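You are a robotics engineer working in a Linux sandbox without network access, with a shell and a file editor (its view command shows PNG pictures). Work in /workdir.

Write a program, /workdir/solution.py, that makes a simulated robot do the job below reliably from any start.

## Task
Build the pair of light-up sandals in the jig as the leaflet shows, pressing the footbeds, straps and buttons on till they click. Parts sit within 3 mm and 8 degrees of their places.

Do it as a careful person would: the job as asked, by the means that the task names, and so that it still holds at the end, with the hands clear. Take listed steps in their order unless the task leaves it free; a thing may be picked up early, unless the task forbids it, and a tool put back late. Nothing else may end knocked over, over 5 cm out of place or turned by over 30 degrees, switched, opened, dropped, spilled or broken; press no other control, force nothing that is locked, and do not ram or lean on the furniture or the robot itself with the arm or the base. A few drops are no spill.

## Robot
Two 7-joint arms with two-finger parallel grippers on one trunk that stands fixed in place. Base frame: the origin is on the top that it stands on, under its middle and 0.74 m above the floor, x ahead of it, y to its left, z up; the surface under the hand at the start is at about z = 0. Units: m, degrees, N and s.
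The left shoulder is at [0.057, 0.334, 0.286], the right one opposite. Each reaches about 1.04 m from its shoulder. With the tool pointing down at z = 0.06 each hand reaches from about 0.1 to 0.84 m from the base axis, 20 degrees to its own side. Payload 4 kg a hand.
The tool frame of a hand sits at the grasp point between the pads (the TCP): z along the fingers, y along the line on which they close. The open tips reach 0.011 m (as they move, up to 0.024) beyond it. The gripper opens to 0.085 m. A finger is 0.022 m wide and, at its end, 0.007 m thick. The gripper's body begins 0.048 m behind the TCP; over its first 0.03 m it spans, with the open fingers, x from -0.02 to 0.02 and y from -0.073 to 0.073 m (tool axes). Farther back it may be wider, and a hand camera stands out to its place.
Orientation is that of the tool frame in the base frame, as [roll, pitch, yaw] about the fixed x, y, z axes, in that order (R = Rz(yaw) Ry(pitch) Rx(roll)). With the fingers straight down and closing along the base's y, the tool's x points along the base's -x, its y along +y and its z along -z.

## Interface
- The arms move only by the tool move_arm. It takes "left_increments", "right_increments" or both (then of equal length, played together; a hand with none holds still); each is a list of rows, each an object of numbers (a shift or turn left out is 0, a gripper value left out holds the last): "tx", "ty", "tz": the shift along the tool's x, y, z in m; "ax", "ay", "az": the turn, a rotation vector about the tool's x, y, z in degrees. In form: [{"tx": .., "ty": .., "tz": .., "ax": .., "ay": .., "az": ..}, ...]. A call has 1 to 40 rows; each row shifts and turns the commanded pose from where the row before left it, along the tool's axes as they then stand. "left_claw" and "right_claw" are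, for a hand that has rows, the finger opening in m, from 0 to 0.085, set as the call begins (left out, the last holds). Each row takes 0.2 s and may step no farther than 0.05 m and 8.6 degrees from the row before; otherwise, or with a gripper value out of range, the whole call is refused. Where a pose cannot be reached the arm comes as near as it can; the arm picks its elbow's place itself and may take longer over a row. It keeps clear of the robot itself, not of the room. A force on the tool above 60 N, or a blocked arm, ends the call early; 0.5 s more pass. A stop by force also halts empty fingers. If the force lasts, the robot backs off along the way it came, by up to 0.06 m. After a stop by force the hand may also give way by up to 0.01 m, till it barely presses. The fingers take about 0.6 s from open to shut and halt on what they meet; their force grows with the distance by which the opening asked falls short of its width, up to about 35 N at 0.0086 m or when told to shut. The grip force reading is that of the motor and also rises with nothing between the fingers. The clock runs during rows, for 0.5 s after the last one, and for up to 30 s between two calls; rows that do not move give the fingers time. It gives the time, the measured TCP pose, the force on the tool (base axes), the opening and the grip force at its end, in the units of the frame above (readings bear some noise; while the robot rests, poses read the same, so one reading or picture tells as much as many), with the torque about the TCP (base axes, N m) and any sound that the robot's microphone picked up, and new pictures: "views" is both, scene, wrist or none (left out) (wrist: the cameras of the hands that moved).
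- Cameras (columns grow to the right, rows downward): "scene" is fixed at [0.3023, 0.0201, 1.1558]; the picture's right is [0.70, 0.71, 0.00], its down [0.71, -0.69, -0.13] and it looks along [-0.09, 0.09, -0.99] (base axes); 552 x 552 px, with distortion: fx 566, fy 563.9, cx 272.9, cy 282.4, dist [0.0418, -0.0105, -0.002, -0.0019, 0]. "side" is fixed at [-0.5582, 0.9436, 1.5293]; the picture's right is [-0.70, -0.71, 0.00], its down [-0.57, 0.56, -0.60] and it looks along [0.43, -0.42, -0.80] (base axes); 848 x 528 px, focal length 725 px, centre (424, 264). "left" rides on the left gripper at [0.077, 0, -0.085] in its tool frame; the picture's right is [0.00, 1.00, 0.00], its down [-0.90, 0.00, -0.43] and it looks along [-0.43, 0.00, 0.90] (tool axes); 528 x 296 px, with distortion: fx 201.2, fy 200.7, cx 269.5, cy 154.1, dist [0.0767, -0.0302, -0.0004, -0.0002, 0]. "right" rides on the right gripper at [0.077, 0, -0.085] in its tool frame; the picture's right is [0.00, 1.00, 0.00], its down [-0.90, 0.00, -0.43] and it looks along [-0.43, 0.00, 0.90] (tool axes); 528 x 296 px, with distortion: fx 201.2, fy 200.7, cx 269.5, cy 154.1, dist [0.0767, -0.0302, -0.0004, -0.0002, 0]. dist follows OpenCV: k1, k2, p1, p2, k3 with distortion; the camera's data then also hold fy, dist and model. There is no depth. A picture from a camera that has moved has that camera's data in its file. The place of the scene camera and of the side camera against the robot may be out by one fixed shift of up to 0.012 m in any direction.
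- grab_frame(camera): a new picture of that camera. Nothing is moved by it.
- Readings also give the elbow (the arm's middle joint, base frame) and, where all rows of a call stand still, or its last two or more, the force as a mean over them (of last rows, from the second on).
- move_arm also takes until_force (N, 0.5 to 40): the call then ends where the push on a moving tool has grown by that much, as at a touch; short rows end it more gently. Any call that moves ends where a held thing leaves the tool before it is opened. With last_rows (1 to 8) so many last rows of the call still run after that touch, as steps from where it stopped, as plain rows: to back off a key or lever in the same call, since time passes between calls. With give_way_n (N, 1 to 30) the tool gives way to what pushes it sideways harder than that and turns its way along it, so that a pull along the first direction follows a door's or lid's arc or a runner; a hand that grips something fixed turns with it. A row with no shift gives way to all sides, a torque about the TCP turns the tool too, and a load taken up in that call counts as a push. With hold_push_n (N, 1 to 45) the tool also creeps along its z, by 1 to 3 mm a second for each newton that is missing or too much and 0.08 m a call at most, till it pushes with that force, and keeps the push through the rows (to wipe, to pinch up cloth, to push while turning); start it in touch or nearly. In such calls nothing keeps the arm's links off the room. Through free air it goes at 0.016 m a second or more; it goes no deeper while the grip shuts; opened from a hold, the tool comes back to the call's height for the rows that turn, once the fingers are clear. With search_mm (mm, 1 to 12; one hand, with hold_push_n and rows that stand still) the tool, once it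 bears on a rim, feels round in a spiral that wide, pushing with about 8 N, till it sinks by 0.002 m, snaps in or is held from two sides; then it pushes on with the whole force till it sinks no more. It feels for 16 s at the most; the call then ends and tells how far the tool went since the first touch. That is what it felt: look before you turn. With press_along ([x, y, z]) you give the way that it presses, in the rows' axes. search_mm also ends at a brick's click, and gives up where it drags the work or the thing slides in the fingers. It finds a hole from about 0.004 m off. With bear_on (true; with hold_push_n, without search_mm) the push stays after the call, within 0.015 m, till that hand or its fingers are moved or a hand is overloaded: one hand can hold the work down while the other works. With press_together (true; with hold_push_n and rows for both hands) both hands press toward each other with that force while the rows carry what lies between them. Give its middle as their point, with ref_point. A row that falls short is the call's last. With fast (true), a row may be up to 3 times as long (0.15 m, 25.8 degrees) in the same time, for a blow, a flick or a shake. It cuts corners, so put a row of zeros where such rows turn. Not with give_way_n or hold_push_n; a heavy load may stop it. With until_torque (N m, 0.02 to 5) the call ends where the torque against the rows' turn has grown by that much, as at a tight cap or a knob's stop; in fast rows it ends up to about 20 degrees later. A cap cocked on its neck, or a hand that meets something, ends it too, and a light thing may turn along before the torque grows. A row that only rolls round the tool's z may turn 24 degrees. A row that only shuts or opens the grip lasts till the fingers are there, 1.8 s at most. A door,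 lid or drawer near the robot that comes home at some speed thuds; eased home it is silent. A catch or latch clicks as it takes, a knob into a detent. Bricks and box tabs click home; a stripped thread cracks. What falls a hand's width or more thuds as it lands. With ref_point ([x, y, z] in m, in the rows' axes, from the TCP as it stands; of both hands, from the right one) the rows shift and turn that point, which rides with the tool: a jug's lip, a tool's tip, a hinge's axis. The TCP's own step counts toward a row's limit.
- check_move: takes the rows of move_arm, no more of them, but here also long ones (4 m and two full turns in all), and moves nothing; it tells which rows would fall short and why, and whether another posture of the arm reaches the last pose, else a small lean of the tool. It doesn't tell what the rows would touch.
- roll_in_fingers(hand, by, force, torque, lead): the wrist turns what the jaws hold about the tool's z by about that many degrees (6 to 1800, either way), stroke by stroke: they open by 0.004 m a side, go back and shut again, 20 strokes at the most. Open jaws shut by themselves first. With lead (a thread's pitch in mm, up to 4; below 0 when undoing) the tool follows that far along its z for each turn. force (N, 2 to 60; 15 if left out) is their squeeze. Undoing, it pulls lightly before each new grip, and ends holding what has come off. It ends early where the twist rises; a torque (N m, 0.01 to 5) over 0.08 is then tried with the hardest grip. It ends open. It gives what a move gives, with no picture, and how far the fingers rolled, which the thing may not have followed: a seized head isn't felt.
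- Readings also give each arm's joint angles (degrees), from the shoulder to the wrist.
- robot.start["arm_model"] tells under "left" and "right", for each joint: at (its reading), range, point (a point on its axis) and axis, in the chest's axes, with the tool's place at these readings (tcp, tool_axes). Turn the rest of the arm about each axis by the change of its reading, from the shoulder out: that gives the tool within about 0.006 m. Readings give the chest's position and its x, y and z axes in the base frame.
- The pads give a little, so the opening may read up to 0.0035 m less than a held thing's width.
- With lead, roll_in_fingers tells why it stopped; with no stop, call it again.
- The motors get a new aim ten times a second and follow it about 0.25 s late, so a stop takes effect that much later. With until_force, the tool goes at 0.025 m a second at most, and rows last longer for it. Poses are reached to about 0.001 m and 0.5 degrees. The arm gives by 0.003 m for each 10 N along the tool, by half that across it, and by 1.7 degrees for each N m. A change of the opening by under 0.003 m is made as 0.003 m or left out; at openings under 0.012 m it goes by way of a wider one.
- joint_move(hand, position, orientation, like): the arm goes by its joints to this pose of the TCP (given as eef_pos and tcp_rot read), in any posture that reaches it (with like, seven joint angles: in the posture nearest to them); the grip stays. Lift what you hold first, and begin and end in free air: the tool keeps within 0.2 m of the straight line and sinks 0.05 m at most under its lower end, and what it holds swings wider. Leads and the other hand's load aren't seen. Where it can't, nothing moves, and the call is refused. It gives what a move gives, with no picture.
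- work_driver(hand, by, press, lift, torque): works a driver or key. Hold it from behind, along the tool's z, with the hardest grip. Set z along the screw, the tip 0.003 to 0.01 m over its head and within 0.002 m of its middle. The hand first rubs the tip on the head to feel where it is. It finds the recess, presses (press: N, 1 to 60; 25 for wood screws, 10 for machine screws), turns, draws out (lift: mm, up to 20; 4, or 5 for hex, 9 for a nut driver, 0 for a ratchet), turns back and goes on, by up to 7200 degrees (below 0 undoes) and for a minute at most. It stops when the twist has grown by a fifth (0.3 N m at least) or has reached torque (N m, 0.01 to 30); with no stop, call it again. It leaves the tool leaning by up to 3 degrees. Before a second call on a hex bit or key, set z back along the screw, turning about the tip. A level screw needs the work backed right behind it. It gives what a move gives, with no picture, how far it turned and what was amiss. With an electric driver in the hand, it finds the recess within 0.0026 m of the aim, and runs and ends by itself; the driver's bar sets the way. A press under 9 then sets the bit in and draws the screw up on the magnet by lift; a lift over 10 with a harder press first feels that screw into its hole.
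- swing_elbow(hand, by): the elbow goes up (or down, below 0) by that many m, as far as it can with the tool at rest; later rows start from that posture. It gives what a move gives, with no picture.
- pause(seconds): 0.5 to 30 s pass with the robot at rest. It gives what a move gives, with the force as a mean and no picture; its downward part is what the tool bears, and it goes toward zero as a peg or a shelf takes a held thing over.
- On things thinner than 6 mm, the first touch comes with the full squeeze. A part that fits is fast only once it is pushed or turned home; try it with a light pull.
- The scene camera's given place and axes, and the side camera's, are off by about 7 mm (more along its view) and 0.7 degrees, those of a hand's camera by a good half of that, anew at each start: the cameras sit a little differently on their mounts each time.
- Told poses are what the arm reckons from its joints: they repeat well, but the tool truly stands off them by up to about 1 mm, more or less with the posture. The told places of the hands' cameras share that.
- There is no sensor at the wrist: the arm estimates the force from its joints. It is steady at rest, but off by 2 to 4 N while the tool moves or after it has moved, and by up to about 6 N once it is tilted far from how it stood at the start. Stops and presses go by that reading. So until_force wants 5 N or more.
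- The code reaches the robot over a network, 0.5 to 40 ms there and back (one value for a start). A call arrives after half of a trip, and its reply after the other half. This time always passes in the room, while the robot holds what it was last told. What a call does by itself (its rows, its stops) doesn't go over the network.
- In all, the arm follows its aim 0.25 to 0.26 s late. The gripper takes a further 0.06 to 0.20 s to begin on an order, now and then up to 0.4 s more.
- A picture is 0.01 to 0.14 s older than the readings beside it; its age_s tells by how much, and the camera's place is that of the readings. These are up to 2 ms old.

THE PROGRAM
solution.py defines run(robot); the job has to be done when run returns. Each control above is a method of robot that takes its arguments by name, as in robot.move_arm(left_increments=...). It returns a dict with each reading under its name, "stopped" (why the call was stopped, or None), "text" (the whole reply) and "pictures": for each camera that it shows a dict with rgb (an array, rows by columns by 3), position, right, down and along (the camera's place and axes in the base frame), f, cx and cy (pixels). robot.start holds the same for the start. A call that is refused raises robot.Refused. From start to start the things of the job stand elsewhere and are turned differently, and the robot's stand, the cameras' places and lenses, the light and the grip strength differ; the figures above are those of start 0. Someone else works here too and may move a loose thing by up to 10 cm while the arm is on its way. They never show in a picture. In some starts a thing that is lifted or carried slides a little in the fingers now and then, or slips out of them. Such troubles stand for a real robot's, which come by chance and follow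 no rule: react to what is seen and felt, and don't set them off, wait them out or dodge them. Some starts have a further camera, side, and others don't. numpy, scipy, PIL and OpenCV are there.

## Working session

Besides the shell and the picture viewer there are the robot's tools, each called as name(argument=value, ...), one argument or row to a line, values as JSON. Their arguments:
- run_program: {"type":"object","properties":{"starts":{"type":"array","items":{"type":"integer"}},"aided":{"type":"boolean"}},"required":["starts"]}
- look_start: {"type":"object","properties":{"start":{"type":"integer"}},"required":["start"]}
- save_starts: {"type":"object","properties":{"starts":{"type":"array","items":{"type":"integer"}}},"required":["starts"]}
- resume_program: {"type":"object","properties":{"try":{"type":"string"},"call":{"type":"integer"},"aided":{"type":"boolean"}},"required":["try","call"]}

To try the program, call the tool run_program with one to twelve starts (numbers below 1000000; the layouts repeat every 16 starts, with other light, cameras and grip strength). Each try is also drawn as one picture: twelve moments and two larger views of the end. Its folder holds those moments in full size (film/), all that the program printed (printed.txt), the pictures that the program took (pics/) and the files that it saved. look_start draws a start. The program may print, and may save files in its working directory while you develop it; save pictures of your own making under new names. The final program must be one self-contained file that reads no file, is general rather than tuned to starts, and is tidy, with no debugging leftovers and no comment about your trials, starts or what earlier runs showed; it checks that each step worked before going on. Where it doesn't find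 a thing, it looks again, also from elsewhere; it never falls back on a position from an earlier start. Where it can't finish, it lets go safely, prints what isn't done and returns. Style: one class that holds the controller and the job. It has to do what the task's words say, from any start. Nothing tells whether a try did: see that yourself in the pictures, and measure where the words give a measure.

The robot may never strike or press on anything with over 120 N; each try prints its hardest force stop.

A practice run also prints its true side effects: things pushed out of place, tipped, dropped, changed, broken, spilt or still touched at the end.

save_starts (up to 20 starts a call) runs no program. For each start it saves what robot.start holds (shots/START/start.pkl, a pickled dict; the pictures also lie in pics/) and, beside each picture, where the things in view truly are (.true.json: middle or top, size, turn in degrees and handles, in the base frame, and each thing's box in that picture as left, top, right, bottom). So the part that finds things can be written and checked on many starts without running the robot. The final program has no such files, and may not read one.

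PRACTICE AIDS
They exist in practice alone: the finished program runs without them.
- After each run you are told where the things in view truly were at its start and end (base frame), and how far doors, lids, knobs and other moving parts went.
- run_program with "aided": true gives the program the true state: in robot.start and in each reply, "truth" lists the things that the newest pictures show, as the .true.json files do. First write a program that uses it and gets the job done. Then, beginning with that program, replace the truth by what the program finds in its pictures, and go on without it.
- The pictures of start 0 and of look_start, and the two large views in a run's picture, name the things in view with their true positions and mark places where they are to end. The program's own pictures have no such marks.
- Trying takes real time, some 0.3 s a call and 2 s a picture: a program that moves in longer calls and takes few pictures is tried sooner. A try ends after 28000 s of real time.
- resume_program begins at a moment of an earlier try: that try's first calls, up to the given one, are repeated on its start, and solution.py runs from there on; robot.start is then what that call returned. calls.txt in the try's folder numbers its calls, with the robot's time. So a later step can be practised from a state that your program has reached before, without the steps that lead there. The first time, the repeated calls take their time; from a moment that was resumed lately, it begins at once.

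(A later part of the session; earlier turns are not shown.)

View /workdir/tmp/b.png

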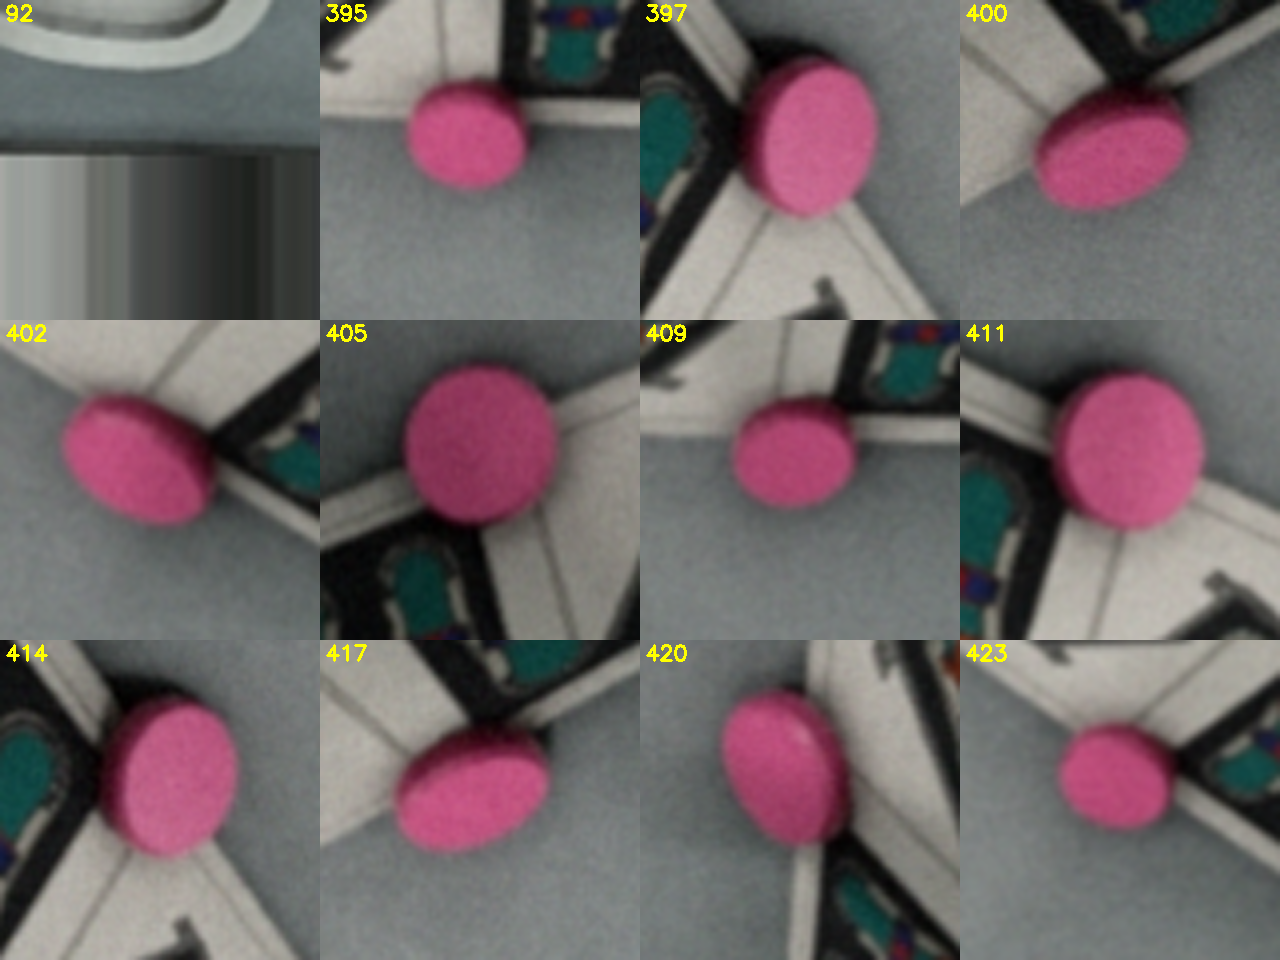

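View /workdir/tmp/a.png

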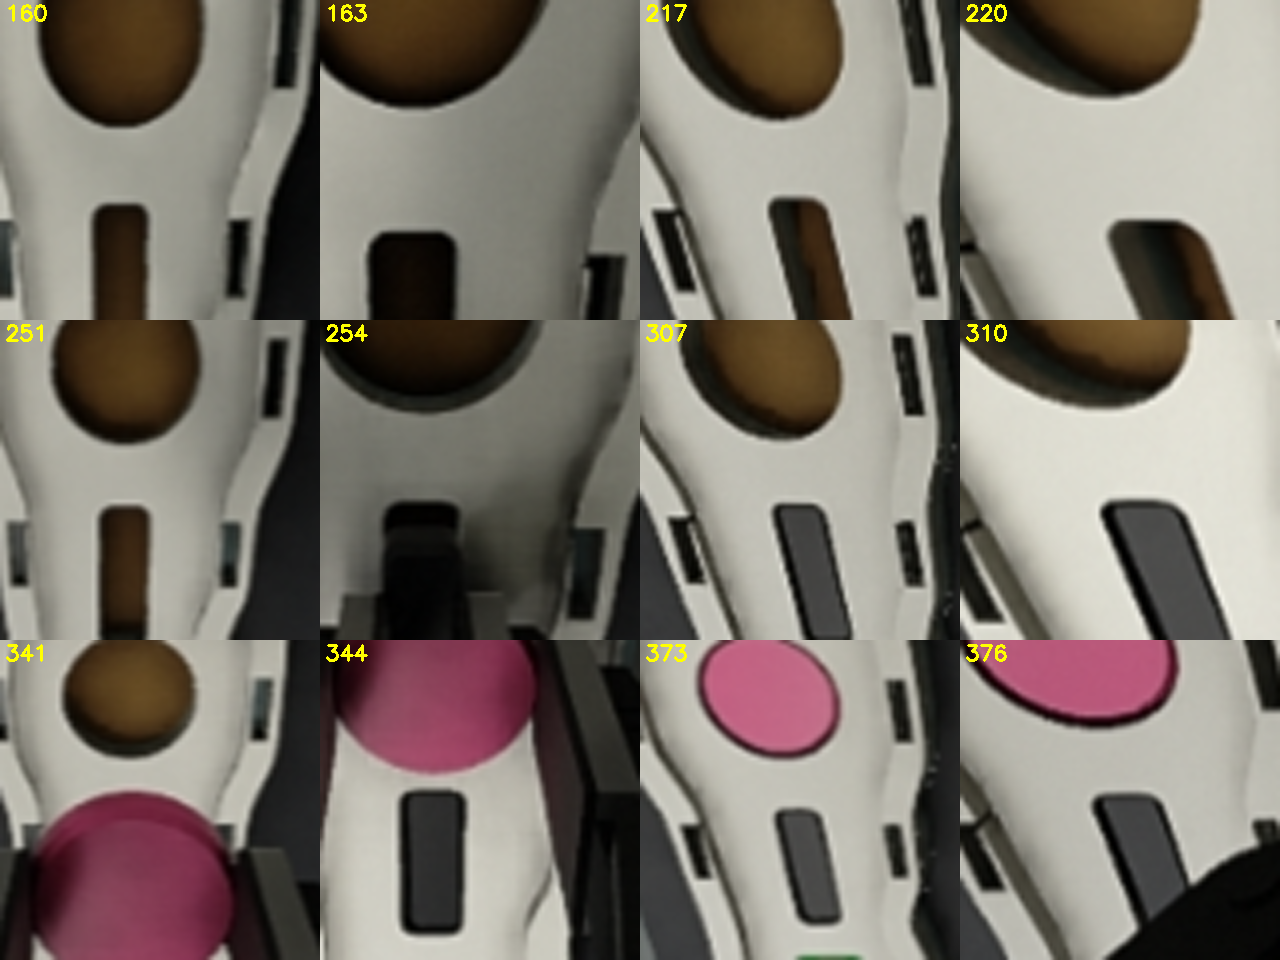

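```bash
cd /workdir; grep -n "106[0-9]\.\|111[0-9]\." runs/037_start205/calls.txt | head; python3 tmp/zoom.py 037_start205 0.297,0.012,0.039 690 12 40 4; sed -n 60,440p src/1_head.py
```

```text
677:677 1061.9 s move_arm
678:678 1061.9 s grab_frame
679:679 1064.2 s joint_move
680:680 1065.5 s move_arm
681:681 1067.0 s move_arm
682:682 1068.8 s move_arm
694:694 1111.3 s joint_move
695:695 1111.3 s grab_frame

def frame(place=(0, 0, 0), rot=None, yaw=0.0):
    pose = np.eye(4)
    pose[:3, :3], pose[:3, 3] = turn(Z, yaw) if rot is None else rot, place
    return pose


def nudge(delta):
    return frame(delta[:3], Rotation.from_rotvec(delta[3:]).as_matrix())


def twist(pose):
    return np.r_[pose[:3, 3], Rotation.from_matrix(pose[:3, :3]).as_rotvec()]


def inv(pose):
    return np.linalg.inv(pose)


def raised(pose, by):
    return frame(by * Z) @ pose


def backed(tool, height):
    """The tool's pose at this height on its way in or out: along its own axis near the work, upright beyond that."""
    back = min(height / -tool[2, 2], 0.06)
    return raised(tool @ frame(-back * Z), height + back * tool[2, 2])


def carry(pose, points):
    return points @ pose[:3, :3].T + pose[:3, 3]


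def twins(kind, pose):
    """All the poses in which a part of this kind lies as it does in the given one."""
    return [pose @ frame(yaw=yaw) for yaw in range(0, 360, kind["period"])]


def heading(pose):
    return math.degrees(math.atan2(pose[1, 0], pose[0, 0]))


def down(yaw, lean=0.0):
    """Tool pointing down with its camera looking along yaw; leaning forward lifts the camera."""
    return turn(Z, yaw) @ np.diag([-1.0, 1.0, -1.0]) @ turn(Y, lean)


def wrap(degrees, period=360.0):
    return (degrees + period / 2) % period - period / 2


def length(v):
    return np.sqrt(np.einsum("...i,...i", v, v))


def unit(v):
    return v / np.maximum(length(v), 1e-12)[..., None]


def segment_distance(points, a, b):
    t = np.clip(((points - a) * np.subtract(b, a)).sum(-1) / (np.subtract(b, a) ** 2).sum(-1), 0, 1)
    return length(points - a - t[..., None] * np.subtract(b, a))


def box_distance(points, size):
    """Distance from a box around the origin; it is negative within."""
    beyond = abs(points) - np.divide(size, 2)
    return length(beyond.clip(0)) + beyond.max(-1).clip(max=0)


def best_of(results):
    return max(results, key=lambda result: result[0])


def middle_of(image):
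    moments = cv2.moments(image)
    return np.array([moments["m10"], moments["m01"]]) / moments["m00"]


def tip_reach(opening):
    """How far the finger tips stand beyond the TCP at this opening."""
    return np.sqrt(0.0575 ** 2 - (opening / 2 - 0.0055) ** 2) - 0.0333


def tip_height(tool, width):
    """Height of the lowest point of the round finger tips as they straddle something of this width."""
    corners = itertools.product((-0.0063, 0.0063), np.multiply((-1, 1), width / 2 + MARGIN + 0.008), [tip_reach(width)])
    return carry(tool, np.array(list(corners)) - 0.0047 * Z)[:, 2].min() - 0.0047


def middle(kind, pose):
    return carry(pose, kind["middle"])


def is_small(kind):
    return np.ptp(kind["model"]["dots"]) < 0.045


def on_bench(pose):
    return pose[2, 2] > 0.9999 and abs(pose[2, 3]) < 0.001


def landing(kind, grip, width, share=1.0):
    """The best way to put down a part in this grip, within a share of the leans: its cost, pose and fall.

    A small part rights itself from a fair tilt, though a fall may topple it. A tall one topples at a slight tilt, and
    an arch that is stood on one foot rolls right over."""
    wanted = math.degrees(math.atan2(grip[0, 2], -grip[2, 2]))
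    roll = math.degrees(math.asin(grip[1, 2].clip(-0.57, 0.57)))
    options, spares = [], (0, 14, 28) if is_small(kind) else (0,)
    for spare in spares:
        lean = np.clip(wanted - np.clip(wanted, -spare, spare), *np.multiply(LEANS, share))
        rest = frame(rot=down(0) @ turn(X, -roll) @ turn(Y, lean)) @ grip
        rest = frame([*-middle(kind, rest)[:2], -carry(rest, kind["corners"])[:, 2].min()]) @ rest
        tilt, fall = abs(wanted - lean), max(-tip_height(rest @ inv(grip), width), 0)
        risk = 4 * (kind["middle"][2] > 0.02 and tilt > 7) + 7 * ("rolls" in kind and abs(rest[2, 0]) > 0.57)
        options.append((tilt / 12 - min(tilt, spares[-1]) / 18 + fall / 0.003 + risk, rest, fall))
    return min(options, key=lambda option: option[0])


def rolled(kind, pose, degrees=180):
    """The part's pose after a turn about its long axis; by default it is overturned."""
    return pose @ frame(kind["middle"], turn(Y, degrees)) @ frame(-kind["middle"])


def depth_in(kind, points):
    """How deep these points, given in the part's frame, lie within its convex hull."""
    return -(points @ kind["facets"][:, :3].T + kind["facets"][:, 3]).max(1)


def toppled(kind, pose):
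    """The nearest pose to this one in which the part would rest on level ground."""
    normals, centre = kind["facets"][:, :3], middle(kind, pose)
    feet = kind["middle"] - normals * (kind["facets"] @ [*kind["middle"], 1])[:, None]
    normals = normals[depth_in(kind, feet) > -1e-5] @ pose[:3, :3].T
    rot = Rotation.align_vectors([-Z], [normals[normals[:, 2].argmin()]])[0].as_matrix()
    return frame(centre, rot) @ frame(-centre) @ pose


# ---------------------------------------------------------------- models

def circle(radius, count=24):
    angle = np.arange(count) * 2 * np.pi / count
    return np.c_[np.cos(angle), np.sin(angle)] * np.reshape(radius, (-1, 1))


def oblong(width, depth, corner=0.0):
    """Counter-clockwise outline of a rectangle with round corners."""
    angle = np.radians(np.add.outer([0, 90, 180, 270], [0, 30, 60, 90] if corner else [45]).ravel())
    signs = np.repeat([[1, 1], [-1, 1], [-1, -1], [1, -1]], len(angle) // 4, axis=0)
    return signs * (np.array([width, depth]) / 2 - corner) + corner * np.c_[np.cos(angle), np.sin(angle)]


def grown(outline, by):
    sides = unit(np.roll(outline, -1, 0) - outline)
    along = unit(sides + np.roll(sides, 1, 0))
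    return outline + by * np.c_[along[:, 1], -along[:, 0]] / (along * sides).sum(1, keepdims=True)


def level(outline, z):
    return np.c_[outline, np.full(len(outline), z)]


def skin(rings, labels):
    """Faces between successive counter-clockwise rings; labels is broadcast over (ring, corner)."""
    rings = np.array(rings)
    turned = np.roll(rings, -1, axis=1)
    quads = np.stack([rings[:-1], turned[:-1], turned[1:], rings[1:]], 2)
    codes = np.vectorize(LABELS.index)(np.broadcast_to(labels, quads.shape[:2]))
    return quads.reshape(-1, 4, 3), codes.ravel()


def prism(outline, low, high, label, bevel=0.0, spine=None):
    """Upright prism; its ends are fanned out from the spine, by default from the middle."""
    spine = np.tile(outline.mean(0), (len(outline), 1)) if spine is None else spine
    rings = [level(spine, low), level(outline, low), level(outline, high - bevel)]
    rings += [level(grown(outline, -bevel), high)] if bevel else []
    return skin(rings + [level(spine, high)], label)


def shape(solids, rims=()):
    """A model: solids with labelled faces, and rims that have the darker side on their left."""
    quads, labels = (np.concatenate(column) for column in zip(*solids))
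    keys = [tuple(corner) for corner in np.round(quads.reshape(-1, 3) * 1000).astype(int)]
    ends = [keys[i - i % 4 + (i + 1) % 4] for i in range(len(keys))]
    owner = {pair: i // 4 for i, pair in enumerate(zip(keys, ends))}
    adjoining = np.array([owner.get(pair, i // 4) for i, pair in enumerate(zip(ends, keys))]).reshape(-1, 4)
    lines = np.concatenate([np.stack([rim, np.roll(rim, -1, 0)], 1) for rim in rims] + [np.zeros((0, 2, 3))])
    edges = np.concatenate([np.stack([quads, np.roll(quads, -1, 1)], 2).reshape(-1, 2, 3), lines])
    dots = (edges[:, :1] + np.linspace(0, 1, 12)[:, None] * np.diff(edges, axis=1)).reshape(-1, 3)
    dots = dots[np.unique(np.round(dots / 2.5), axis=0, return_index=True)[1]]
    return dict(quads=quads / 1000, labels=labels, adjoining=adjoining, rims=lines / 1000, dots=dots / 1000)


def squashed(model, grip, share):
    """The model as it looks in this grip when the fingers have squeezed it to a share of its width."""
    squeeze = inv(grip) @ np.diag([1, share, 1, 1]) @ grip
    return dict(model, **{key: carry(squeeze, model[key]) for key in ("quads", "rims", "dots")})


def sole_outline(side, by=0.0):
    points = CubicSpline(np.arange(len(SOLE)), SOLE, bc_type="periodic")(np.arange(0, len(SOLE) - 1, 0.5))
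    points = grown(points, by)
    return points if side == "right" else points[::-1] * [-1, 1]


def sole_spine(outline):
    return np.c_[np.zeros(len(outline)), outline[:, 1].clip(-55, 50)]


def jig_shape():
    solids = []
    for side, x in NEST_X.items():
        rim = sole_outline(side, 0.64)
        rings = [level(grown(rim, 8), JIG_TOP), level(rim, JIG_TOP), level(rim, NEST_FLOOR),
                 level(sole_spine(rim), NEST_FLOOR)]
        solids.append(skin(np.array(rings) + [x, 0, 0], [["dark"], ["dark"], ["light"]]))
    plate = np.stack(np.meshgrid(np.linspace(-1, 1, 60), np.linspace(-1, 1, 60)), -1).reshape(-1, 2)
    plate = level(plate[abs(plate).max(1) > 0.9] * JIG_HALF, JIG_TOP)
    lugs = [level(oblong(16, 24, 6) + [x, -85], 10) for x in (-118, 118)]
    return dict(shape(solids), dots=np.vstack([plate, *lugs]) / 1000,
                plate=shape([prism(oblong(*np.multiply(JIG_HALF, 2), 6), 0, JIG_TOP, "dark")]))


def pockets():
    """Outlines of the light's, the shank's and the cushion's pocket."""
    return [oblong(21.4, 28.4, 3) + [0, -56.6], oblong(13.3, 39.4, 3) + [0, -11.1], circle(17.77, 32) + [0, 41.5]]


def outsole_shape(side, filled=0):
    """The outsole's rims, without those of the pockets that are filled."""
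    slots = [oblong(13.6, 4.6) + [0, -83.2]]
    for x, y, span in ((34.14, 39.4, 17.6), (27.1, -3.0, 17.6), (26.7, -53.6, 13.6)):
        slots += [oblong(4.6, span) + [sign * x, y] for sign in (-1, 1)]
    rims = [level(pocket, BED_FLOOR) for pocket in pockets()[filled:]] + [level(slot, SOLE_TOP) for slot in slots]
    outline = sole_outline(side)
    return shape([prism(outline, 0, BED_FLOOR - 0.5, "hidden", spine=sole_spine(outline))],
                 rims + [level(outline[::-1], SOLE_TOP)])


def outsole_colours(side):
    """What shows of the outsole's brown layer: its underside and the floors of its pockets."""
    outline = sole_outline(side)
    return shape([skin([level(sole_spine(outline), 0), level(outline, 0)], "brown"),
                  *(prism(grown(pocket, -2), 9, 10, "brown") for pocket in pockets())])


def footbed_shape(side):
    outline = sole_outline(side, -9.45)
    return shape([prism(outline, 0, 9.65, "teal", 0.8, sole_spine(outline))])


def bow(half_span, foot, knee, crown, power):
    """Points and outward normals of an arch on two straight legs, from its right foot to its left."""
    angle = np.linspace(0, np.pi, 19)
    x, rise = np.sign(np.cos(angle)) * abs(np.cos(angle)) ** power, abs(np.sin(angle)) ** power
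    points = np.vstack([[half_span, foot], np.c_[half_span * x, knee + (crown - knee) * rise], [-half_span, foot]])
    along = unit(np.gradient(points, axis=0))
    along[:2], along[-2:] = (0, 1), (0, -1)
    return points, np.c_[along[:, 1], -along[:, 0]]


def band(path, outward, wide, widths, bead, body, trim):
    """A strap along a path, with a piping of radius `bead` on both edges."""
    angle = np.radians([-40, 0, 45, 90, 135, 180, 220])
    rings = []
    for point, out, width in zip(path, outward, widths):
        half = np.c_[bead * np.cos(angle), width / 2 - bead + bead * np.sin(angle)]
        half[[0, -1], 0] = 1.62, -1.62
        section = np.vstack([half, -half])
        rings.append(point + section[:, :1] * out + section[:, 1:] * wide)
    return skin([np.tile(path[0], (14, 1)), *rings, np.tile(path[-1], (14, 1))], ([trim] * 6 + [body]) * 2)


def arch_shape(half_span, crown, boss, stud, body, trim):
    points, outward = bow(half_span, 10.2, 17.2, crown, 0.85)
    widths = 19.2 + 4.7 * (points[:, 1] - 10.2) / (crown - 10.2)
    return shape([band(np.insert(points, 1, 0, 1), np.insert(outward, 1, 0, 1), Y, widths, 1.9, body, trim),
                  prism(circle(7.5, 16), crown, boss, body), prism(circle(3.05, 16), boss, stud, "light", 1.0),
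                  *(prism(oblong(3.2, 15.9) + [x, 0], 0, 10.2, body) for x in (-half_span, half_span))])


def heel_shape():
    points, outward = bow(26.72, -18.8, -10.1, 17.0, 1.0)
    legs = [oblong(3.2, 12.1) + [x, 12.75] for x in (-26.72, 26.72)] + [oblong(12.1, 3.2) + [0, -17]]
    return shape([band(level(-points, 37.6), level(outward, 0), Z, np.full(len(points), 20.2), 1.1, "orange", "blue"),
                  *(prism(leg, 0, 29.5, "orange") for leg in legs)])


def light_shape():
    marks = [circle(6.5), oblong(9, 3.4) + [0, 10.1], oblong(9, 3.4) - [0, 10.1]]
    return shape([prism(oblong(20, 27, 3.1), 0, 8.55, "green", 0.7), prism(circle(6.5), 8.55, 8.7, "light")],
                 [level(mark[::-1], 8.7) for mark in marks])


def flower_shape():
    angle = np.radians(wrap(np.arange(48) * 7.5, 60))
    petals = circle(6.35 * np.cos(angle) + np.sqrt(4.66 ** 2 - (6.35 * np.sin(angle)) ** 2), 48)
    return shape([prism(petals, 5.3, 9.5, "yellow"), prism(circle(7.5), 0, 5.3, "yellow"),
                  prism(circle(3.5), 9.5, 10, "light")])


def leaflet_print():
    """How dark the leaflet's print is, against its mean, in squares of 5 mm from its lower left corner."""
    sheet = np.zeros((60, 84), np.float32)
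    for row, column in itertools.product(range(3), range(4)):
        ink = 1.6 if (row, column) in ((2, 0), (0, 2), (0, 3)) else 1
        cv2.ellipse(sheet, (11 + 21 * column, round(7.6 + 17.6 * row)), (8, 5), 0, 0, 360, ink, -1)
    sheet[2:15, 67:81], sheet[54:58, 2:62] = 1.6, 0.6
    return sheet - sheet.mean()


def finger_shape(opening):
    """The two pads in the tool's frame, with the links behind them."""
    half, tip = 500 * opening + 0.35, 1000 * tip_reach(opening) - 0.9
    solids = []
    for sign in (-1, 1):
        inner, outer = sorted([sign * half, sign * (half + 7.7)])
        quads, labels = prism(oblong(21.9, 37, 4.7) + [0, tip - 18.5], inner, outer, "dark")
        solids += [(quads[..., [0, 2, 1]] * [1, -1, 1], labels),
                   prism(oblong(28, 40) + [0, sign * (half + 20)], -70, tip - 33, "hidden"),
                   prism(oblong(18, 14) + [0, sign * (half + 12)], -40, tip - 14, "hidden")]
    return shape(solids)


def part_kinds():
    """What the program knows of each kind of part, by name.

    seat: its (y, z) on the outsole. entry, inside: how far above its seat it first meets the sandal, and is surely
    past the rim. period: the turn after which it looks the same. grip: where the finger tips are while they fit it.
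    handles: the middles of the faces by which it can be fetched. force: how hard it is pushed home in the grip; inlays
    get no push. top: (y, z) and opening of the finger tips to press on it or, for an inlay, on it and its rim."""
    def kind(model, family, seat, heights, period, grips, force, top, **more):
        grips = [(np.array(grip[:3]) / 1000, grip[3] / 1000, grip[4]) for grip in grips]
        paints = [LABELS[label] for label in set(model["labels"]) if LABELS[label] in PAINTS]
        hull = ConvexHull(model["quads"].reshape(-1, 3))
        return dict(model=model, colours=model, family=family, paints=paints, period=period, facets=hull.equations,
                    corners=hull.points[hull.vertices], middle=(hull.min_bound + hull.max_bound) / 2,
                    seat=np.array([0, *seat]) / 1000, entry=heights[0] / 1000, inside=heights[1] / 1000, grip=grips[0],
                    handles=grips[1:], force=force, clicks=force > 10, top=np.array(top) / 1000) | more

    def slab(outline, height, paint, bevel):
        return shape([prism(outline, 0, height, paint, bevel)])

    def arch(half_span, crown, boss, stud, body, trim, y):
        grips = [(0, 0, crown - 10.8, 23.8, 0), (0, 0, crown - 2.8, 23.8, 0), (0, 0, 18, 2 * half_span + 3.2, 90),
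                 *((x, 0, 9, 3.6, 90) for x in (-half_span, half_span))]
        model = arch_shape(half_span, crown, boss, stud, body, trim)
        return kind(model, "warm", (y, 7.9), (10, 5.5), 180, grips, 26, (0, stud, 0), rolls=True)

    heel_wall = [(*(turn(Z, angle) @ [0, -26, 37] + 10 * Y), 5.5, angle) for angle in range(-60, 61, 30)]
    kinds = {
        "light module": kind(light_shape(), "green", (-56.6, 5), (9, 6), 180,
                             [(0, 4, 4, 20, 90), *((0, y, 4.3, 20, 90) for y in (0, -9, 9)),
                              *((x, 0, 4.3, 27, 0) for x in (0, -6, 6))], 0, (0, 9, 15)),
        "arch shank": kind(slab(oblong(12, 38, 2.7), 8.6, "dark", 1.4), "dark", (-11.1, 5), (9, 6), 180,
                           [(0, 0, 3.3, 12, 90), (0, 0, 4.3, 38, 0), *((0, y, 4.3, 12, 90) for y in (0, -12, 12))],
                           0, (0, 9, 0), reversible=True),
        "ball cushion": kind(slab(circle(17, 32), 8.6, "pink", 1.3), "warm", (41.5, 5), (9, 6), 30,
                             [(0, 0, 4, 34, 90), (0, 0, 4.3, 34, 90)], 0, (0, 9, 26), reversible=True),
        "toe strap": arch(34.15, 41.9, 44.3, 48.6, "orange", "blue", 39.4),
        "instep strap": arch(27.15, 52.8, 55.4, 59.5, "blue", "orange", -3),
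        "heel strap": kind(heel_shape(), "warm", (-66.3, 7.9), (10, 3), 360,
                           [(0, 10, 28, 56.7, 90), (0, 11, 33, 56.7, 90), *heel_wall], 26, (4, 47.7, 45)),
        "round button": kind(slab(circle(7.8), 10.4, "red", 0.6), "warm", (-3, 63.3), (4.1, 1.1), 30,
                             [(0, 0, 3, 15.6, 90), (0, 0, 5.2, 15.6, 90)], 26, (0, 10.4, 0), stud="instep strap"),
        "flower button": kind(flower_shape(), "yellow", (39.4, 52.2), (4.3, 1.3), 60,
                              [(0, 0, 3, 20.3, 0), (0, 0, 7.4, 20.3, 0), (0, 0, 7.4, 22, 90)],
                              26, (0, 10, 0), stud="toe strap")}
    for side in SIDES:
        kinds[side + " outsole"] = kind(
            outsole_shape(side), "brown", (0, 0), (JIG_TOP - NEST_FLOOR, 1.4), 360,
            [(0, -3, 8, 65.5, 90), (0, -3, 11, 65.5, 90), *((x, -11, 16, 25.5, 90) for x in (-19.5, 19.5))],
            4, (-3, SOLE_TOP, 52), paints=["brown"], colours=outsole_colours(side))
        kinds[side + " footbed"] = kind(
            footbed_shape(side), "teal", (0, BED_FLOOR), (SOLE_TOP - BED_FLOOR, 0.9), 360,
            [(0, -5, 4.8, 47, 90), (0, -5, 4.8, 47, 90), (0, 40, 4.8, 59, 90), (0, -50, 4.8, 44, 90)],
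            26, (-5, 9.65, 0))
    return {name: dict(kind, name=name) for name, kind in kinds.items()}
```

View /workdir/tmp/a.png

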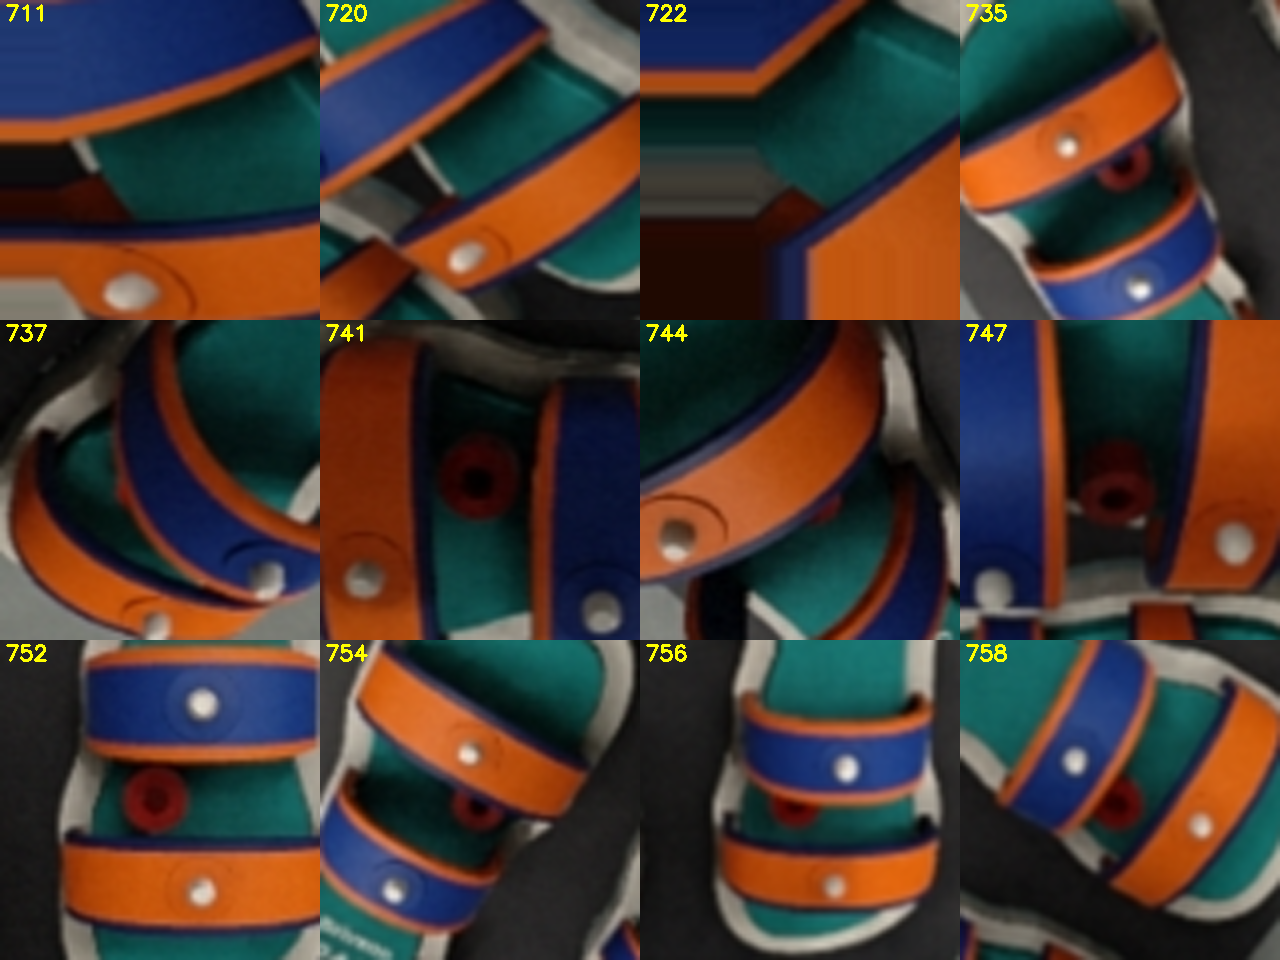

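```bash
cd /workdir; cat src/4_vision.py | sed -n 1,110p; cat wrap_far.py; cat harness.py; cat dev.py
```

```text
    # ------------------------------------------------------------ pictures

    @staticmethod
    def told_camera(picture):
        axes = np.array([picture[key] for key in ("right", "down", "along")], float).T
        return frame(picture["position"], Rotation.from_matrix(axes).as_matrix())

    def as_view(self, name, picture):
        rgb = picture["rgb"].astype(np.float32)
        flat = rgb[:int(len(rgb) * 0.6):3, ::3].reshape(-1, 3)
        grey = flat[(np.ptp(flat, axis=1) < 0.25 * flat.max(1)) & (flat.min(1) > 50) & (flat.max(1) < 235)]
        cast = np.median(grey / grey.mean(1, keepdims=True), axis=0) if len(grey) > 500 else np.ones(3)
        view = dict(name=name, rgb=(rgb / cast).astype(np.float32), hiders=[], camera=self.told_camera(picture),
                    focal=np.array([picture["f"], picture.get("fy", picture["f"])]),
                    centre=np.array([picture["cx"], picture["cy"]]), dist=np.array(picture.get("dist", [0.0] * 5)))
        if name in SIDES:
            tool = self.tool(name)
            view.update(tool=tool, camera=tool @ self.mount[name], hiders=[(finger_shape(self.opening(name)), tool)])
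            if self.held and self.held["hand"] == name:
                view["hiders"].append((self.held["model"], tool @ self.held["grip"]))
        return view

    def look(self, camera):
        return self.as_view(camera, self.robot.grab_frame(camera=camera)["pictures"][camera])

    @staticmethod
    def pixels(view, points):
        """Picture coordinates of points given in the camera's frame."""
        x, y = np.moveaxis(points[..., :2] / np.maximum(points[..., 2:], 1e-3), -1, 0)
        k1, k2, p1, p2, _ = view["dist"]
        r2 = np.minimum(x * x + y * y, 2.5)
        gain = 1 + k1 * r2 + k2 * r2 ** 2
        u = x * gain + 2 * p1 * x * y + p2 * (r2 + 2 * x * x)
        v = y * gain + p1 * (r2 + 2 * y * y) + 2 * p2 * x * y
        return np.stack([u, v], -1) * view["focal"] + view["centre"]

    def project(self, view, points):
        return self.pixels(view, carry(inv(view["camera"]), points))

    def on_level(self, view, spots, z):
        """The points at height z that these spots of the picture show."""
        rays = np.zeros((*spots.shape[:-1], 3)) + Z
        for _ in range(8):
            rays[..., :2] += (spots - self.pixels(view, rays)) / view["focal"]
        rays, eye = rays @ view["camera"][:3, :3].T, view["camera"][:3, 3]
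        return eye + rays * (z - eye[2]) / np.minimum(rays[..., 2:], -0.05)

    def sample(self, view, image, points):
        """What the image, which goes with this view, has at these points of the room."""
        return cv2.remap(np.float32(image), np.float32(self.project(view, points))[None], None, cv2.INTER_NEAREST)[0]

    @staticmethod
    def likeness(rgb, paint):
        """From 0 to 1: how well each colour fits the paint."""
        hue, span, least = PAINTS[paint]
        hsv = cv2.cvtColor(rgb.reshape(-1, 1, 3), cv2.COLOR_RGB2HSV).reshape(rgb.shape)
        saturation = hsv[..., 1] * hsv[..., 2] / (hsv[..., 2] + 15)
        return (np.clip(0.5 + (span - abs(wrap(hsv[..., 0] - hue))) / 6, 0, 1)
                * np.clip(0.5 + (saturation - least) / 0.25, 0, 1))

    @staticmethod
    def facing(quads):
        normal = np.cross(quads[:, 2] - quads[:, 0], quads[:, 3] - quads[:, 1])
        return (normal * quads.mean(1)).sum(1) < -1e-14

    def draw(self, view, things, window=None, zoom=1):
        """Label picture of (model, pose) pairs; window is (left, top, width, height)."""
        left, top, width, height = window or (0, 0, *view["rgb"].shape[1::-1])
        canvas = np.zeros((height * zoom, width * zoom), np.uint8)
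        quads = np.concatenate([carry(inv(view["camera"]) @ pose, model["quads"]) for model, pose in things])
        labels = np.concatenate([model["labels"] for model, _ in things])
        shown = np.flatnonzero(self.facing(quads) & (quads[..., 2].min(1) > 0.005))
        corners = (self.pixels(view, quads).clip(-3000, 3000) - [left - 0.5, top - 0.5]) * zoom - 0.5
        corners = np.round(corners * 16).astype(np.int32)
        for i in shown[np.argsort(-length(quads[shown].mean(1)))]:
            cv2.fillConvexPoly(canvas, corners[i], int(labels[i]), shift=4)
        return canvas

    # ------------------------------------------------------------ fitting models to edges

    @staticmethod
    def first_hit(quads, labels, rays):
        """Label and depth of the nearest face along each ray; all in the camera's frame, rays at unit depth."""
        corners = np.concatenate([quads[:, [0, 1, 2]], quads[:, [0, 2, 3]]])
        solid = abs(np.linalg.det(corners)) > 1e-13
        if not solid.any():
            return np.zeros(len(rays), int), np.full(len(rays), np.inf)
        inverse = inv(corners[solid]).astype(np.float32)
        a, b, c = (rays.astype(np.float32) @ inverse[:, :, k].T for k in range(3))
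        nearness = (a + b + c) * ((a >= 0) & (b >= 0) & (c >= 0))
        nearest, most = nearness.argmax(1), nearness.max(1)
        return np.where(most > 0, np.tile(labels, 2)[solid][nearest], 0), 1 / np.maximum(most, 1e-6)

    def outline(self, view, model, pose, others):
        """Points on the edges that the model shows, their directions, and the labels on their two sides.

        The poses of the model and of the others, which may hide it, are in the camera's frame."""
        quads, labels = carry(pose, model["quads"]), model["labels"]
        front = self.facing(quads)
        beside = model["adjoining"]
        drawn = (front & (labels != HIDDEN))[:, None] & (~front[beside] | (labels[beside] < labels[:, None]))
        lines = np.stack([model["quads"], np.roll(model["quads"], -1, 1)], 2)[drawn]
        lines, solid_count = np.concatenate([lines, model["rims"]]), len(lines)
        ends = carry(pose, lines)
        spans = length(np.diff(self.pixels(view, ends), axis=1)[:, 0]) * (ends[..., 2].min(1) > 0.02)
        marks = np.r_[0, np.cumsum(np.minimum(spans, 400))]
        stations = np.arange(0.7, marks[-1], max(1.5, marks[-1] / 450))
        which = np.searchsorted(marks, stations) - 1
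        share = ((stations - marks[which]) / np.diff(marks)[which])[:, None]
        points = lines[which, 0] * (1 - share) + lines[which, 1] * share
import sys; sys.path.insert(0,'/workdir')
from main import *
import dev,harness
def run(robot):
    dev.go(harness.dropper(dev.traced(Cobbler),chance=0.45,far=0.8)(dev.Recorder(robot)))
"""Development only: lets go of parts in mid-carry, to try the recoveries."""
import os,re,numpy as np,dev
from main import *
class Fail(BaseException): pass
def dropper(base,chance=0.7,only=None,seed=None,far=0.0):
    class D(base):
        patience=10**6
        def __init__(s,robot):
            base.__init__(s,robot); s.plan=None; s.rng=np.random.default_rng(seed or int(re.search(r'(\d+)_start(\d+)',os.getcwd()).expand(r'\1\2'))); s.log=[]; s.stats=[]
        def note(s,*a):
            s.w('NOTE',*a); s.log.append(f"#{s.robot.n} "+str(a[0]).split(': ')[-1][:28])
            if s.ctx and len(s.log)>7: raise Fail()
        def drop(s,phase):
            if not s.held or s.plan!=phase: return
            s.plan=None; held,s.held=s.held,None; hand=held['hand']; s.w('DROP',phase); s.dropped=s.robot.n,phase
            d=turn(Z,s.rng.uniform(0,360))@X*s.rng.uniform(0,0.07)*(phase not in('low','far')); goal=frame(d)@s.aim[hand]
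            if phase!='low': goal=goal@frame(rot=turn(Y,s.rng.uniform(-20,20)))@frame(rot=turn(X,s.rng.uniform(-10,10)))
            if not np.isfinite(s.rank(hand,[[s.aim[hand],goal]],OPEN)[0][0]): goal=s.aim[hand]
            start=s.aim[hand]; way=twist(inv(start)@goal); n=max(int(length(way[3:])/0.12)+1,4)
            s.play(hand,[start@nudge(way*(k+1)/n) for k in range(n)]+[goal],claw=max(held['width'],s.opening(hand))+0.004)
            s.move(hand,claw=held['width']-SQUEEZE,rest=3); s.held=held; s.feel_load()
        def travel(s,hand,tool,posture):
            s.drop('lift')
            if s.held and s.plan=='far':
                spots=[carry(s.jig,np.array([s.rng.uniform(-0.58,0.58),s.rng.uniform(0.24,0.38),0])) for _ in range(400)]
                spots=[p for p in spots if s.room_gap(p+0.02*Z)>0.025][:30]; s.plan='busy'
                got=s.reach([hand],[[frame(p+0.17*Z,down(y))] for p in spots for y in (0,90,180,270)],s.rng.uniform(0,3,4*len(spots)))
                s.plan='far' if got else 'way'; s.drop('far')
            if s.held and s.plan=='way':
                way=s.route(hand,posture,True)
                if way:
                    q=s.joints(hand); q=q+(way[0]-q)*s.rng.uniform(0.2,0.9); pose=s.chain(s.arms[hand],q[None])[2][0]
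                    base.travel(s,hand,pose,q); s.drop('way')
            return base.travel(s,hand,tool,posture)
        def align(s,side,hand,kind):
            s.drop('over')
            if s.plan=='low':
                s.move(hand,raised(s.aim[hand],-s.rng.uniform(0,LIFT-s.seat(side,kind)[2,3]-0.03))); s.drop('low')
            return base.align(s,side,hand,kind)
        def install(s,side,kind):
            s.log=[]; s.dropped=None; t=s.reading['time']; n=s.robot.n; ok=True
            s.plan=s.rng.choice(['lift','way','over','low'],p=[0.3,0.35,0.2,0.15]) if s.rng.uniform()<chance and (not only or re.search(only,kind['name'])) else None
            if s.plan and s.rng.uniform()<far: s.plan='far'
            try: base.install(s,side,kind)
            except (Fail,RuntimeError):
                ok=False; s.sandals[side][kind['name']]=dict(kind=kind,pose=s.seat(side,kind)); s.fallen=False; s.hindrance=None
            dt=s.reading['time']-t; s.stats.append((bool(s.dropped),ok,dt)); s.w('RESULT',ok,side,kind['name'],s.dropped,'%.0f s'%dt,s.log)
            if not ok or len(s.log)>1+bool(s.dropped): print('ok' if ok else 'FAIL',n,side[0],kind['name'].split()[-1 if kind['period']==360 and 'heel' not in kind['name'] else 0],s.dropped and s.dropped[1],'%.0fs'%dt,'; '.join(s.log[bool(s.dropped):][:3]),len(s.log))
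            if sum(not x[1] for x in s.stats)>2: raise dev.End()
        def build(s):
            try: base.build(s)
            finally: print('drops',sum(x[0] for x in s.stats),'failed',sum(not x[1] for x in s.stats),'of',len(s.stats))
    return D
"""Recording wrapper and replay robot (development only)."""
import pickle, sys, traceback, numpy as np
np.set_printoptions(precision=2,suppress=True,linewidth=220)
class Recorder:
    def __init__(s,robot,start=None):
        s._r=robot; s.start=start or robot.start; s.Refused=robot.Refused; s._f=open('log.pkl','wb'); pickle.dump(('start',{},start or robot.start),s._f); s.n=0
    def __getattr__(s,name):
        def call(**kw):
            s.n+=1
            try: out=getattr(s._r,name)(**kw)
            except s.Refused as e:
                pickle.dump((name,kw,str(e)),s._f); s._f.flush(); s.refusals=s.__dict__.get('refusals',0)+1; raise
            pickle.dump((name,kw,out),s._f); s._f.flush(); return out
        return call
def records(path):
    out=[]
    with open(path,'rb') as f:
        while True:
            try: out.append(pickle.load(f))
            except (EOFError,pickle.UnpicklingError): return out
            if isinstance(out[-1],tuple) and out[-1][0]=='offset': out+=[('skip',{},'')]*(out.pop()[2])
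class End(BaseException): pass
class Replay:
    class Refused(Exception): pass
        s.log=records(path); s.start=s.log[0][2]; s.n=0
    def __getattr__(s,name):
        def call(**kw):
            s.n+=1
            if s.n>=len(s.log) or s.log[s.n][0]!=name: raise End(f'call {s.n}: {name}')
            out=s.log[s.n][2]
            if isinstance(out,str): raise s.Refused(out)
            return out
        return call
import types, cv2
def views(path,mounts=None):
    """Cobbler and {call number: view} of a recorded run."""
    import main
    L=records(path); c=main.Cobbler(types.SimpleNamespace(start=L[0][2],Refused=KeyError)); V={}
    if mounts: c.mount.update(mounts)
    for i,(n,kw,out) in enumerate(L):
        if isinstance(out,str): continue
        if 'left_eef_pos' in out: c.reading=out
        if n=='grab_frame': V[i]=c.as_view(kw['camera'],out['pictures'][kw['camera']])
    return c,V,L
def overlay(c,v,things,centre=None,half=(264,148),scale=2,others=(),cam=None,colors=[(0,255,0),(255,0,255),(255,255,0),(0,255,255)]):
    from main import inv,carry
    cam=v['camera'] if cam is None else cam
    ctr=np.array([264,148.]) if centre is None else c.pixels(v,carry(inv(cam),np.array(centre,float))); half=np.broadcast_to(half,2)
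    M=np.array([[scale,0,(half[0]-ctr[0])*scale],[0,scale,(half[1]-ctr[1])*scale]])
    im=cv2.warpAffine(v['rgb'],M,(int(2*half[0]*scale),int(2*half[1]*scale)),flags=cv2.INTER_CUBIC).clip(0,255).astype(np.uint8)
    for k,(m,P) in enumerate(things):
        p=c.outline(v,m,inv(cam)@P,[(a,inv(cam)@b) for a,b in others if a is not m])[0]; at=c.pixels(v,carry(inv(cam)@P,p))
        for a in at@M[:,:2].T+M[:,2]: cv2.circle(im,tuple(np.round(a*16).astype(int).tolist()),12,colors[k%len(colors)],-1,cv2.LINE_AA,4)
    return im

def traced(base):
    """Subclass that writes what it does into out.txt and its fits into fits.pkl."""
    import main, time
    from main import twist, inv, heading, length
    class T(base):
        patience=10
        def __init__(s,robot):
            s.out=open('out.txt','w'); s.fits=open('fits.pkl','wb'); s.t0=time.time(); s.depth=0; s.ctx=[]
            base.__init__(s,robot)
        def w(s,*a):
            print(f"{s.robot.n:4d} {s.reading['time']:6.1f} r{time.time()-s.t0:4.0f}",'  '*len(s.ctx),*a,file=s.out,flush=True)
        def note(s,*a):
            s.w('NOTE',*a)
            base.note(s,f'#{s.robot.n}',*[str(x)[:130] for x in a]); s.notes=getattr(s,'notes',0)+1
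            if s.notes>s.patience: raise End()
        def fit(s,view,model,pose,spread,*a,**k):
            P,q=base.fit(s,view,model,pose,spread,*a,**k)
            who=sys._getframe(1).f_code.co_name
            if not who.startswith('recognise'):
                d=twist(inv(pose)@P); s.w('fit',who,'q%.2f'%q,'d',d[:3]*1e3,np.degrees(d[3:]),'at',P[:3,3]*1e3,'%.1f'%heading(P))
                pickle.dump(dict(n=s.robot.n,who=who,view={k_:v for k_,v in view.items() if k_!='rgb'},model=model,before=pose,pose=P,q=q,others=k.get('others',())),s.fits); s.fits.flush()
            return P,q
        def play(s,hand,poses,claw=None,**how):
            try: return base.play(s,hand,poses,claw,**how)
            finally:
                r=s.reading; who=[f.name for f in traceback.extract_stack()[-4:-1] if f.name not in('move','play')][-1]
                extra={k:v for k,v in r.items() if not k.startswith(('left','right','chest')) and k not in('text','time','pictures','truth') and v}
                s.w(who,hand[0],'z%.1f'%(s.tool(hand)[2,3]*1e3),'err',(s.tool(hand)-s.aim[hand])[:3,3]*1e3,'F',r[hand+'_contact_force'],'w%.1f'%(r[hand+'_gripper_width']*1e3),'g',r[hand+'_finger_force'],extra or '')
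        def look(s,camera):
            v=base.look(s,camera); v['n']=s.robot.n; return v
        def locate(s,kind,views,place,guesses):
            st=state_of(s); score,P=base.locate(s,kind,views,place,guesses)
            pickle.dump(dict(st=st,kind=kind['name'],views=[v['n'] for v in views],place=place,guesses=guesses,score=score,pose=P),open(f'study_{s.robot.n}.pkl','wb'))
            s.w('STUDY',[v['n'] for v in views],(place*1e3).round(),'%.2f'%score,*([] if P is None else [(main.middle(kind,P)*1e3).round(),'up',P[2,:3].round(2),'yaw %.0f'%heading(P)]))
            return score,P
        def approach(s,side,part):
            st=state_of(s,part)
            try: return base.approach(s,side,part)
            except RuntimeError:
                pickle.dump(dict(st=st,side=side),open(f'approach_{s.robot.n}.pkl','wb')); raise
    def wrapm(name,show):
        def f(s,*a,**k):
            s.w('>',name,show(s,*a)); s.ctx.append(name)
            try: return getattr(super(T,s),name)(*a,**k)
            finally: s.ctx.pop()
        setattr(T,name,f)
    def snap(s,side,kind):
        pickle.dump(state_of(s),open(f'state_{s.robot.n}.pkl','wb'))
        return f"==== {side} {kind['name']}"
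    wrapm('install',snap)
    wrapm('pick',lambda s,side,p:f"{p['pose'][:2,3]*1e3} {heading(p['pose']):.0f} worth {p['worth']:.2f}")
    wrapm('place',lambda s,*a:'')
    wrapm('set_aside',lambda s,*a:'')
    wrapm('press_from_above',lambda s,*a:'')
    wrapm('search',lambda s,*a:'')
    wrapm('enter',lambda s,h,k,home:f"home z {home[2,3]*1e3:.1f}")
    wrapm('travel',lambda s,h,t,q:f"{h} {t[:3,3]*1e3} yaw {heading(t):.0f} lean {np.degrees(np.arccos(-t[2,2].clip(-1,1))):.0f}")
    return T

STATE='reading aim resting mount jig leaflet unseen active straddle arms random last_place interest'.split()
def state_of(s,part=None):
    import copy
    pack=lambda p:dict(p,kind=p['kind']['name'],**({'this':True} if p is part else {}))
    st={k:getattr(s,k) for k in STATE+['fallen','doubted','shunned']}; st.update(loose=[pack(p) for p in s.loose],sandals={a:{n:pack(p) for n,p in d.items()} for a,d in s.sandals.items()})
    st['reading']={k:v for k,v in st['reading'].items() if k!='pictures'}
    return copy.deepcopy(st)
def resumed(cls,robot,run,n):
    """cls in the state that it had at call n of that run."""
    import glob
    d=rundir(run); r=Recorder(robot,pickle.load(open(d+'/log.pkl','rb'))[2]); r.n=n
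    pickle.dump(('offset',{},n),r._f)
    c=cls(r); st=pickle.load(open(f'{d}/state_{n}.pkl','rb')); un=lambda p:dict(p,kind=c.kinds[p['kind']])
    c.__dict__.update(st); c.loose=[un(p) for p in c.loose]; c.sandals={a:{k:un(p) for k,p in x.items()} for a,x in c.sandals.items()}
    c.prepare=lambda:True
    return c

def go(c):
    import time
    t=time.time()
    try: c.build()
    except End: print('gave up')
    print('refusals',c.robot.__dict__.get('refusals',0),'real %.0f'%(time.time()-t))

def rundir(key):
    import glob
    a,_,b=key.partition('_')
    return glob.glob(f'/workdir/runs/{int(a):03d}_start{b or "*"}')[0]

def offline(run,n,cls=None):
    """A Cobbler in the state of call n of that run, without a robot."""
    import main
    d=rundir(run); start=pickle.load(open(d+'/log.pkl','rb'))[2]
    c=(cls or main.Cobbler)(types.SimpleNamespace(start=start,Refused=KeyError)); st=n if isinstance(n,dict) else pickle.load(open(f'{d}/state_{n}.pkl','rb')); un=lambda p:dict(p,kind=c.kinds[p['kind']])
    arms=c.arms; c.__dict__.update(st); c.arms=arms; c.loose=[un(p) for p in c.loose]; c.sandals={a:{k:un(p) for k,p in x.items()} for a,x in c.sandals.items()}
    return c

def replay(run,n,cls=None):
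    """A Cobbler in the state of call n of that run, with a robot that repeats the run's replies from there."""
    c=offline(run,n,cls); r=Replay(rundir(run)+'/log.pkl'); r.n=n; c.robot=r; c.troubles=(RuntimeError,r.Refused)
    return c
```

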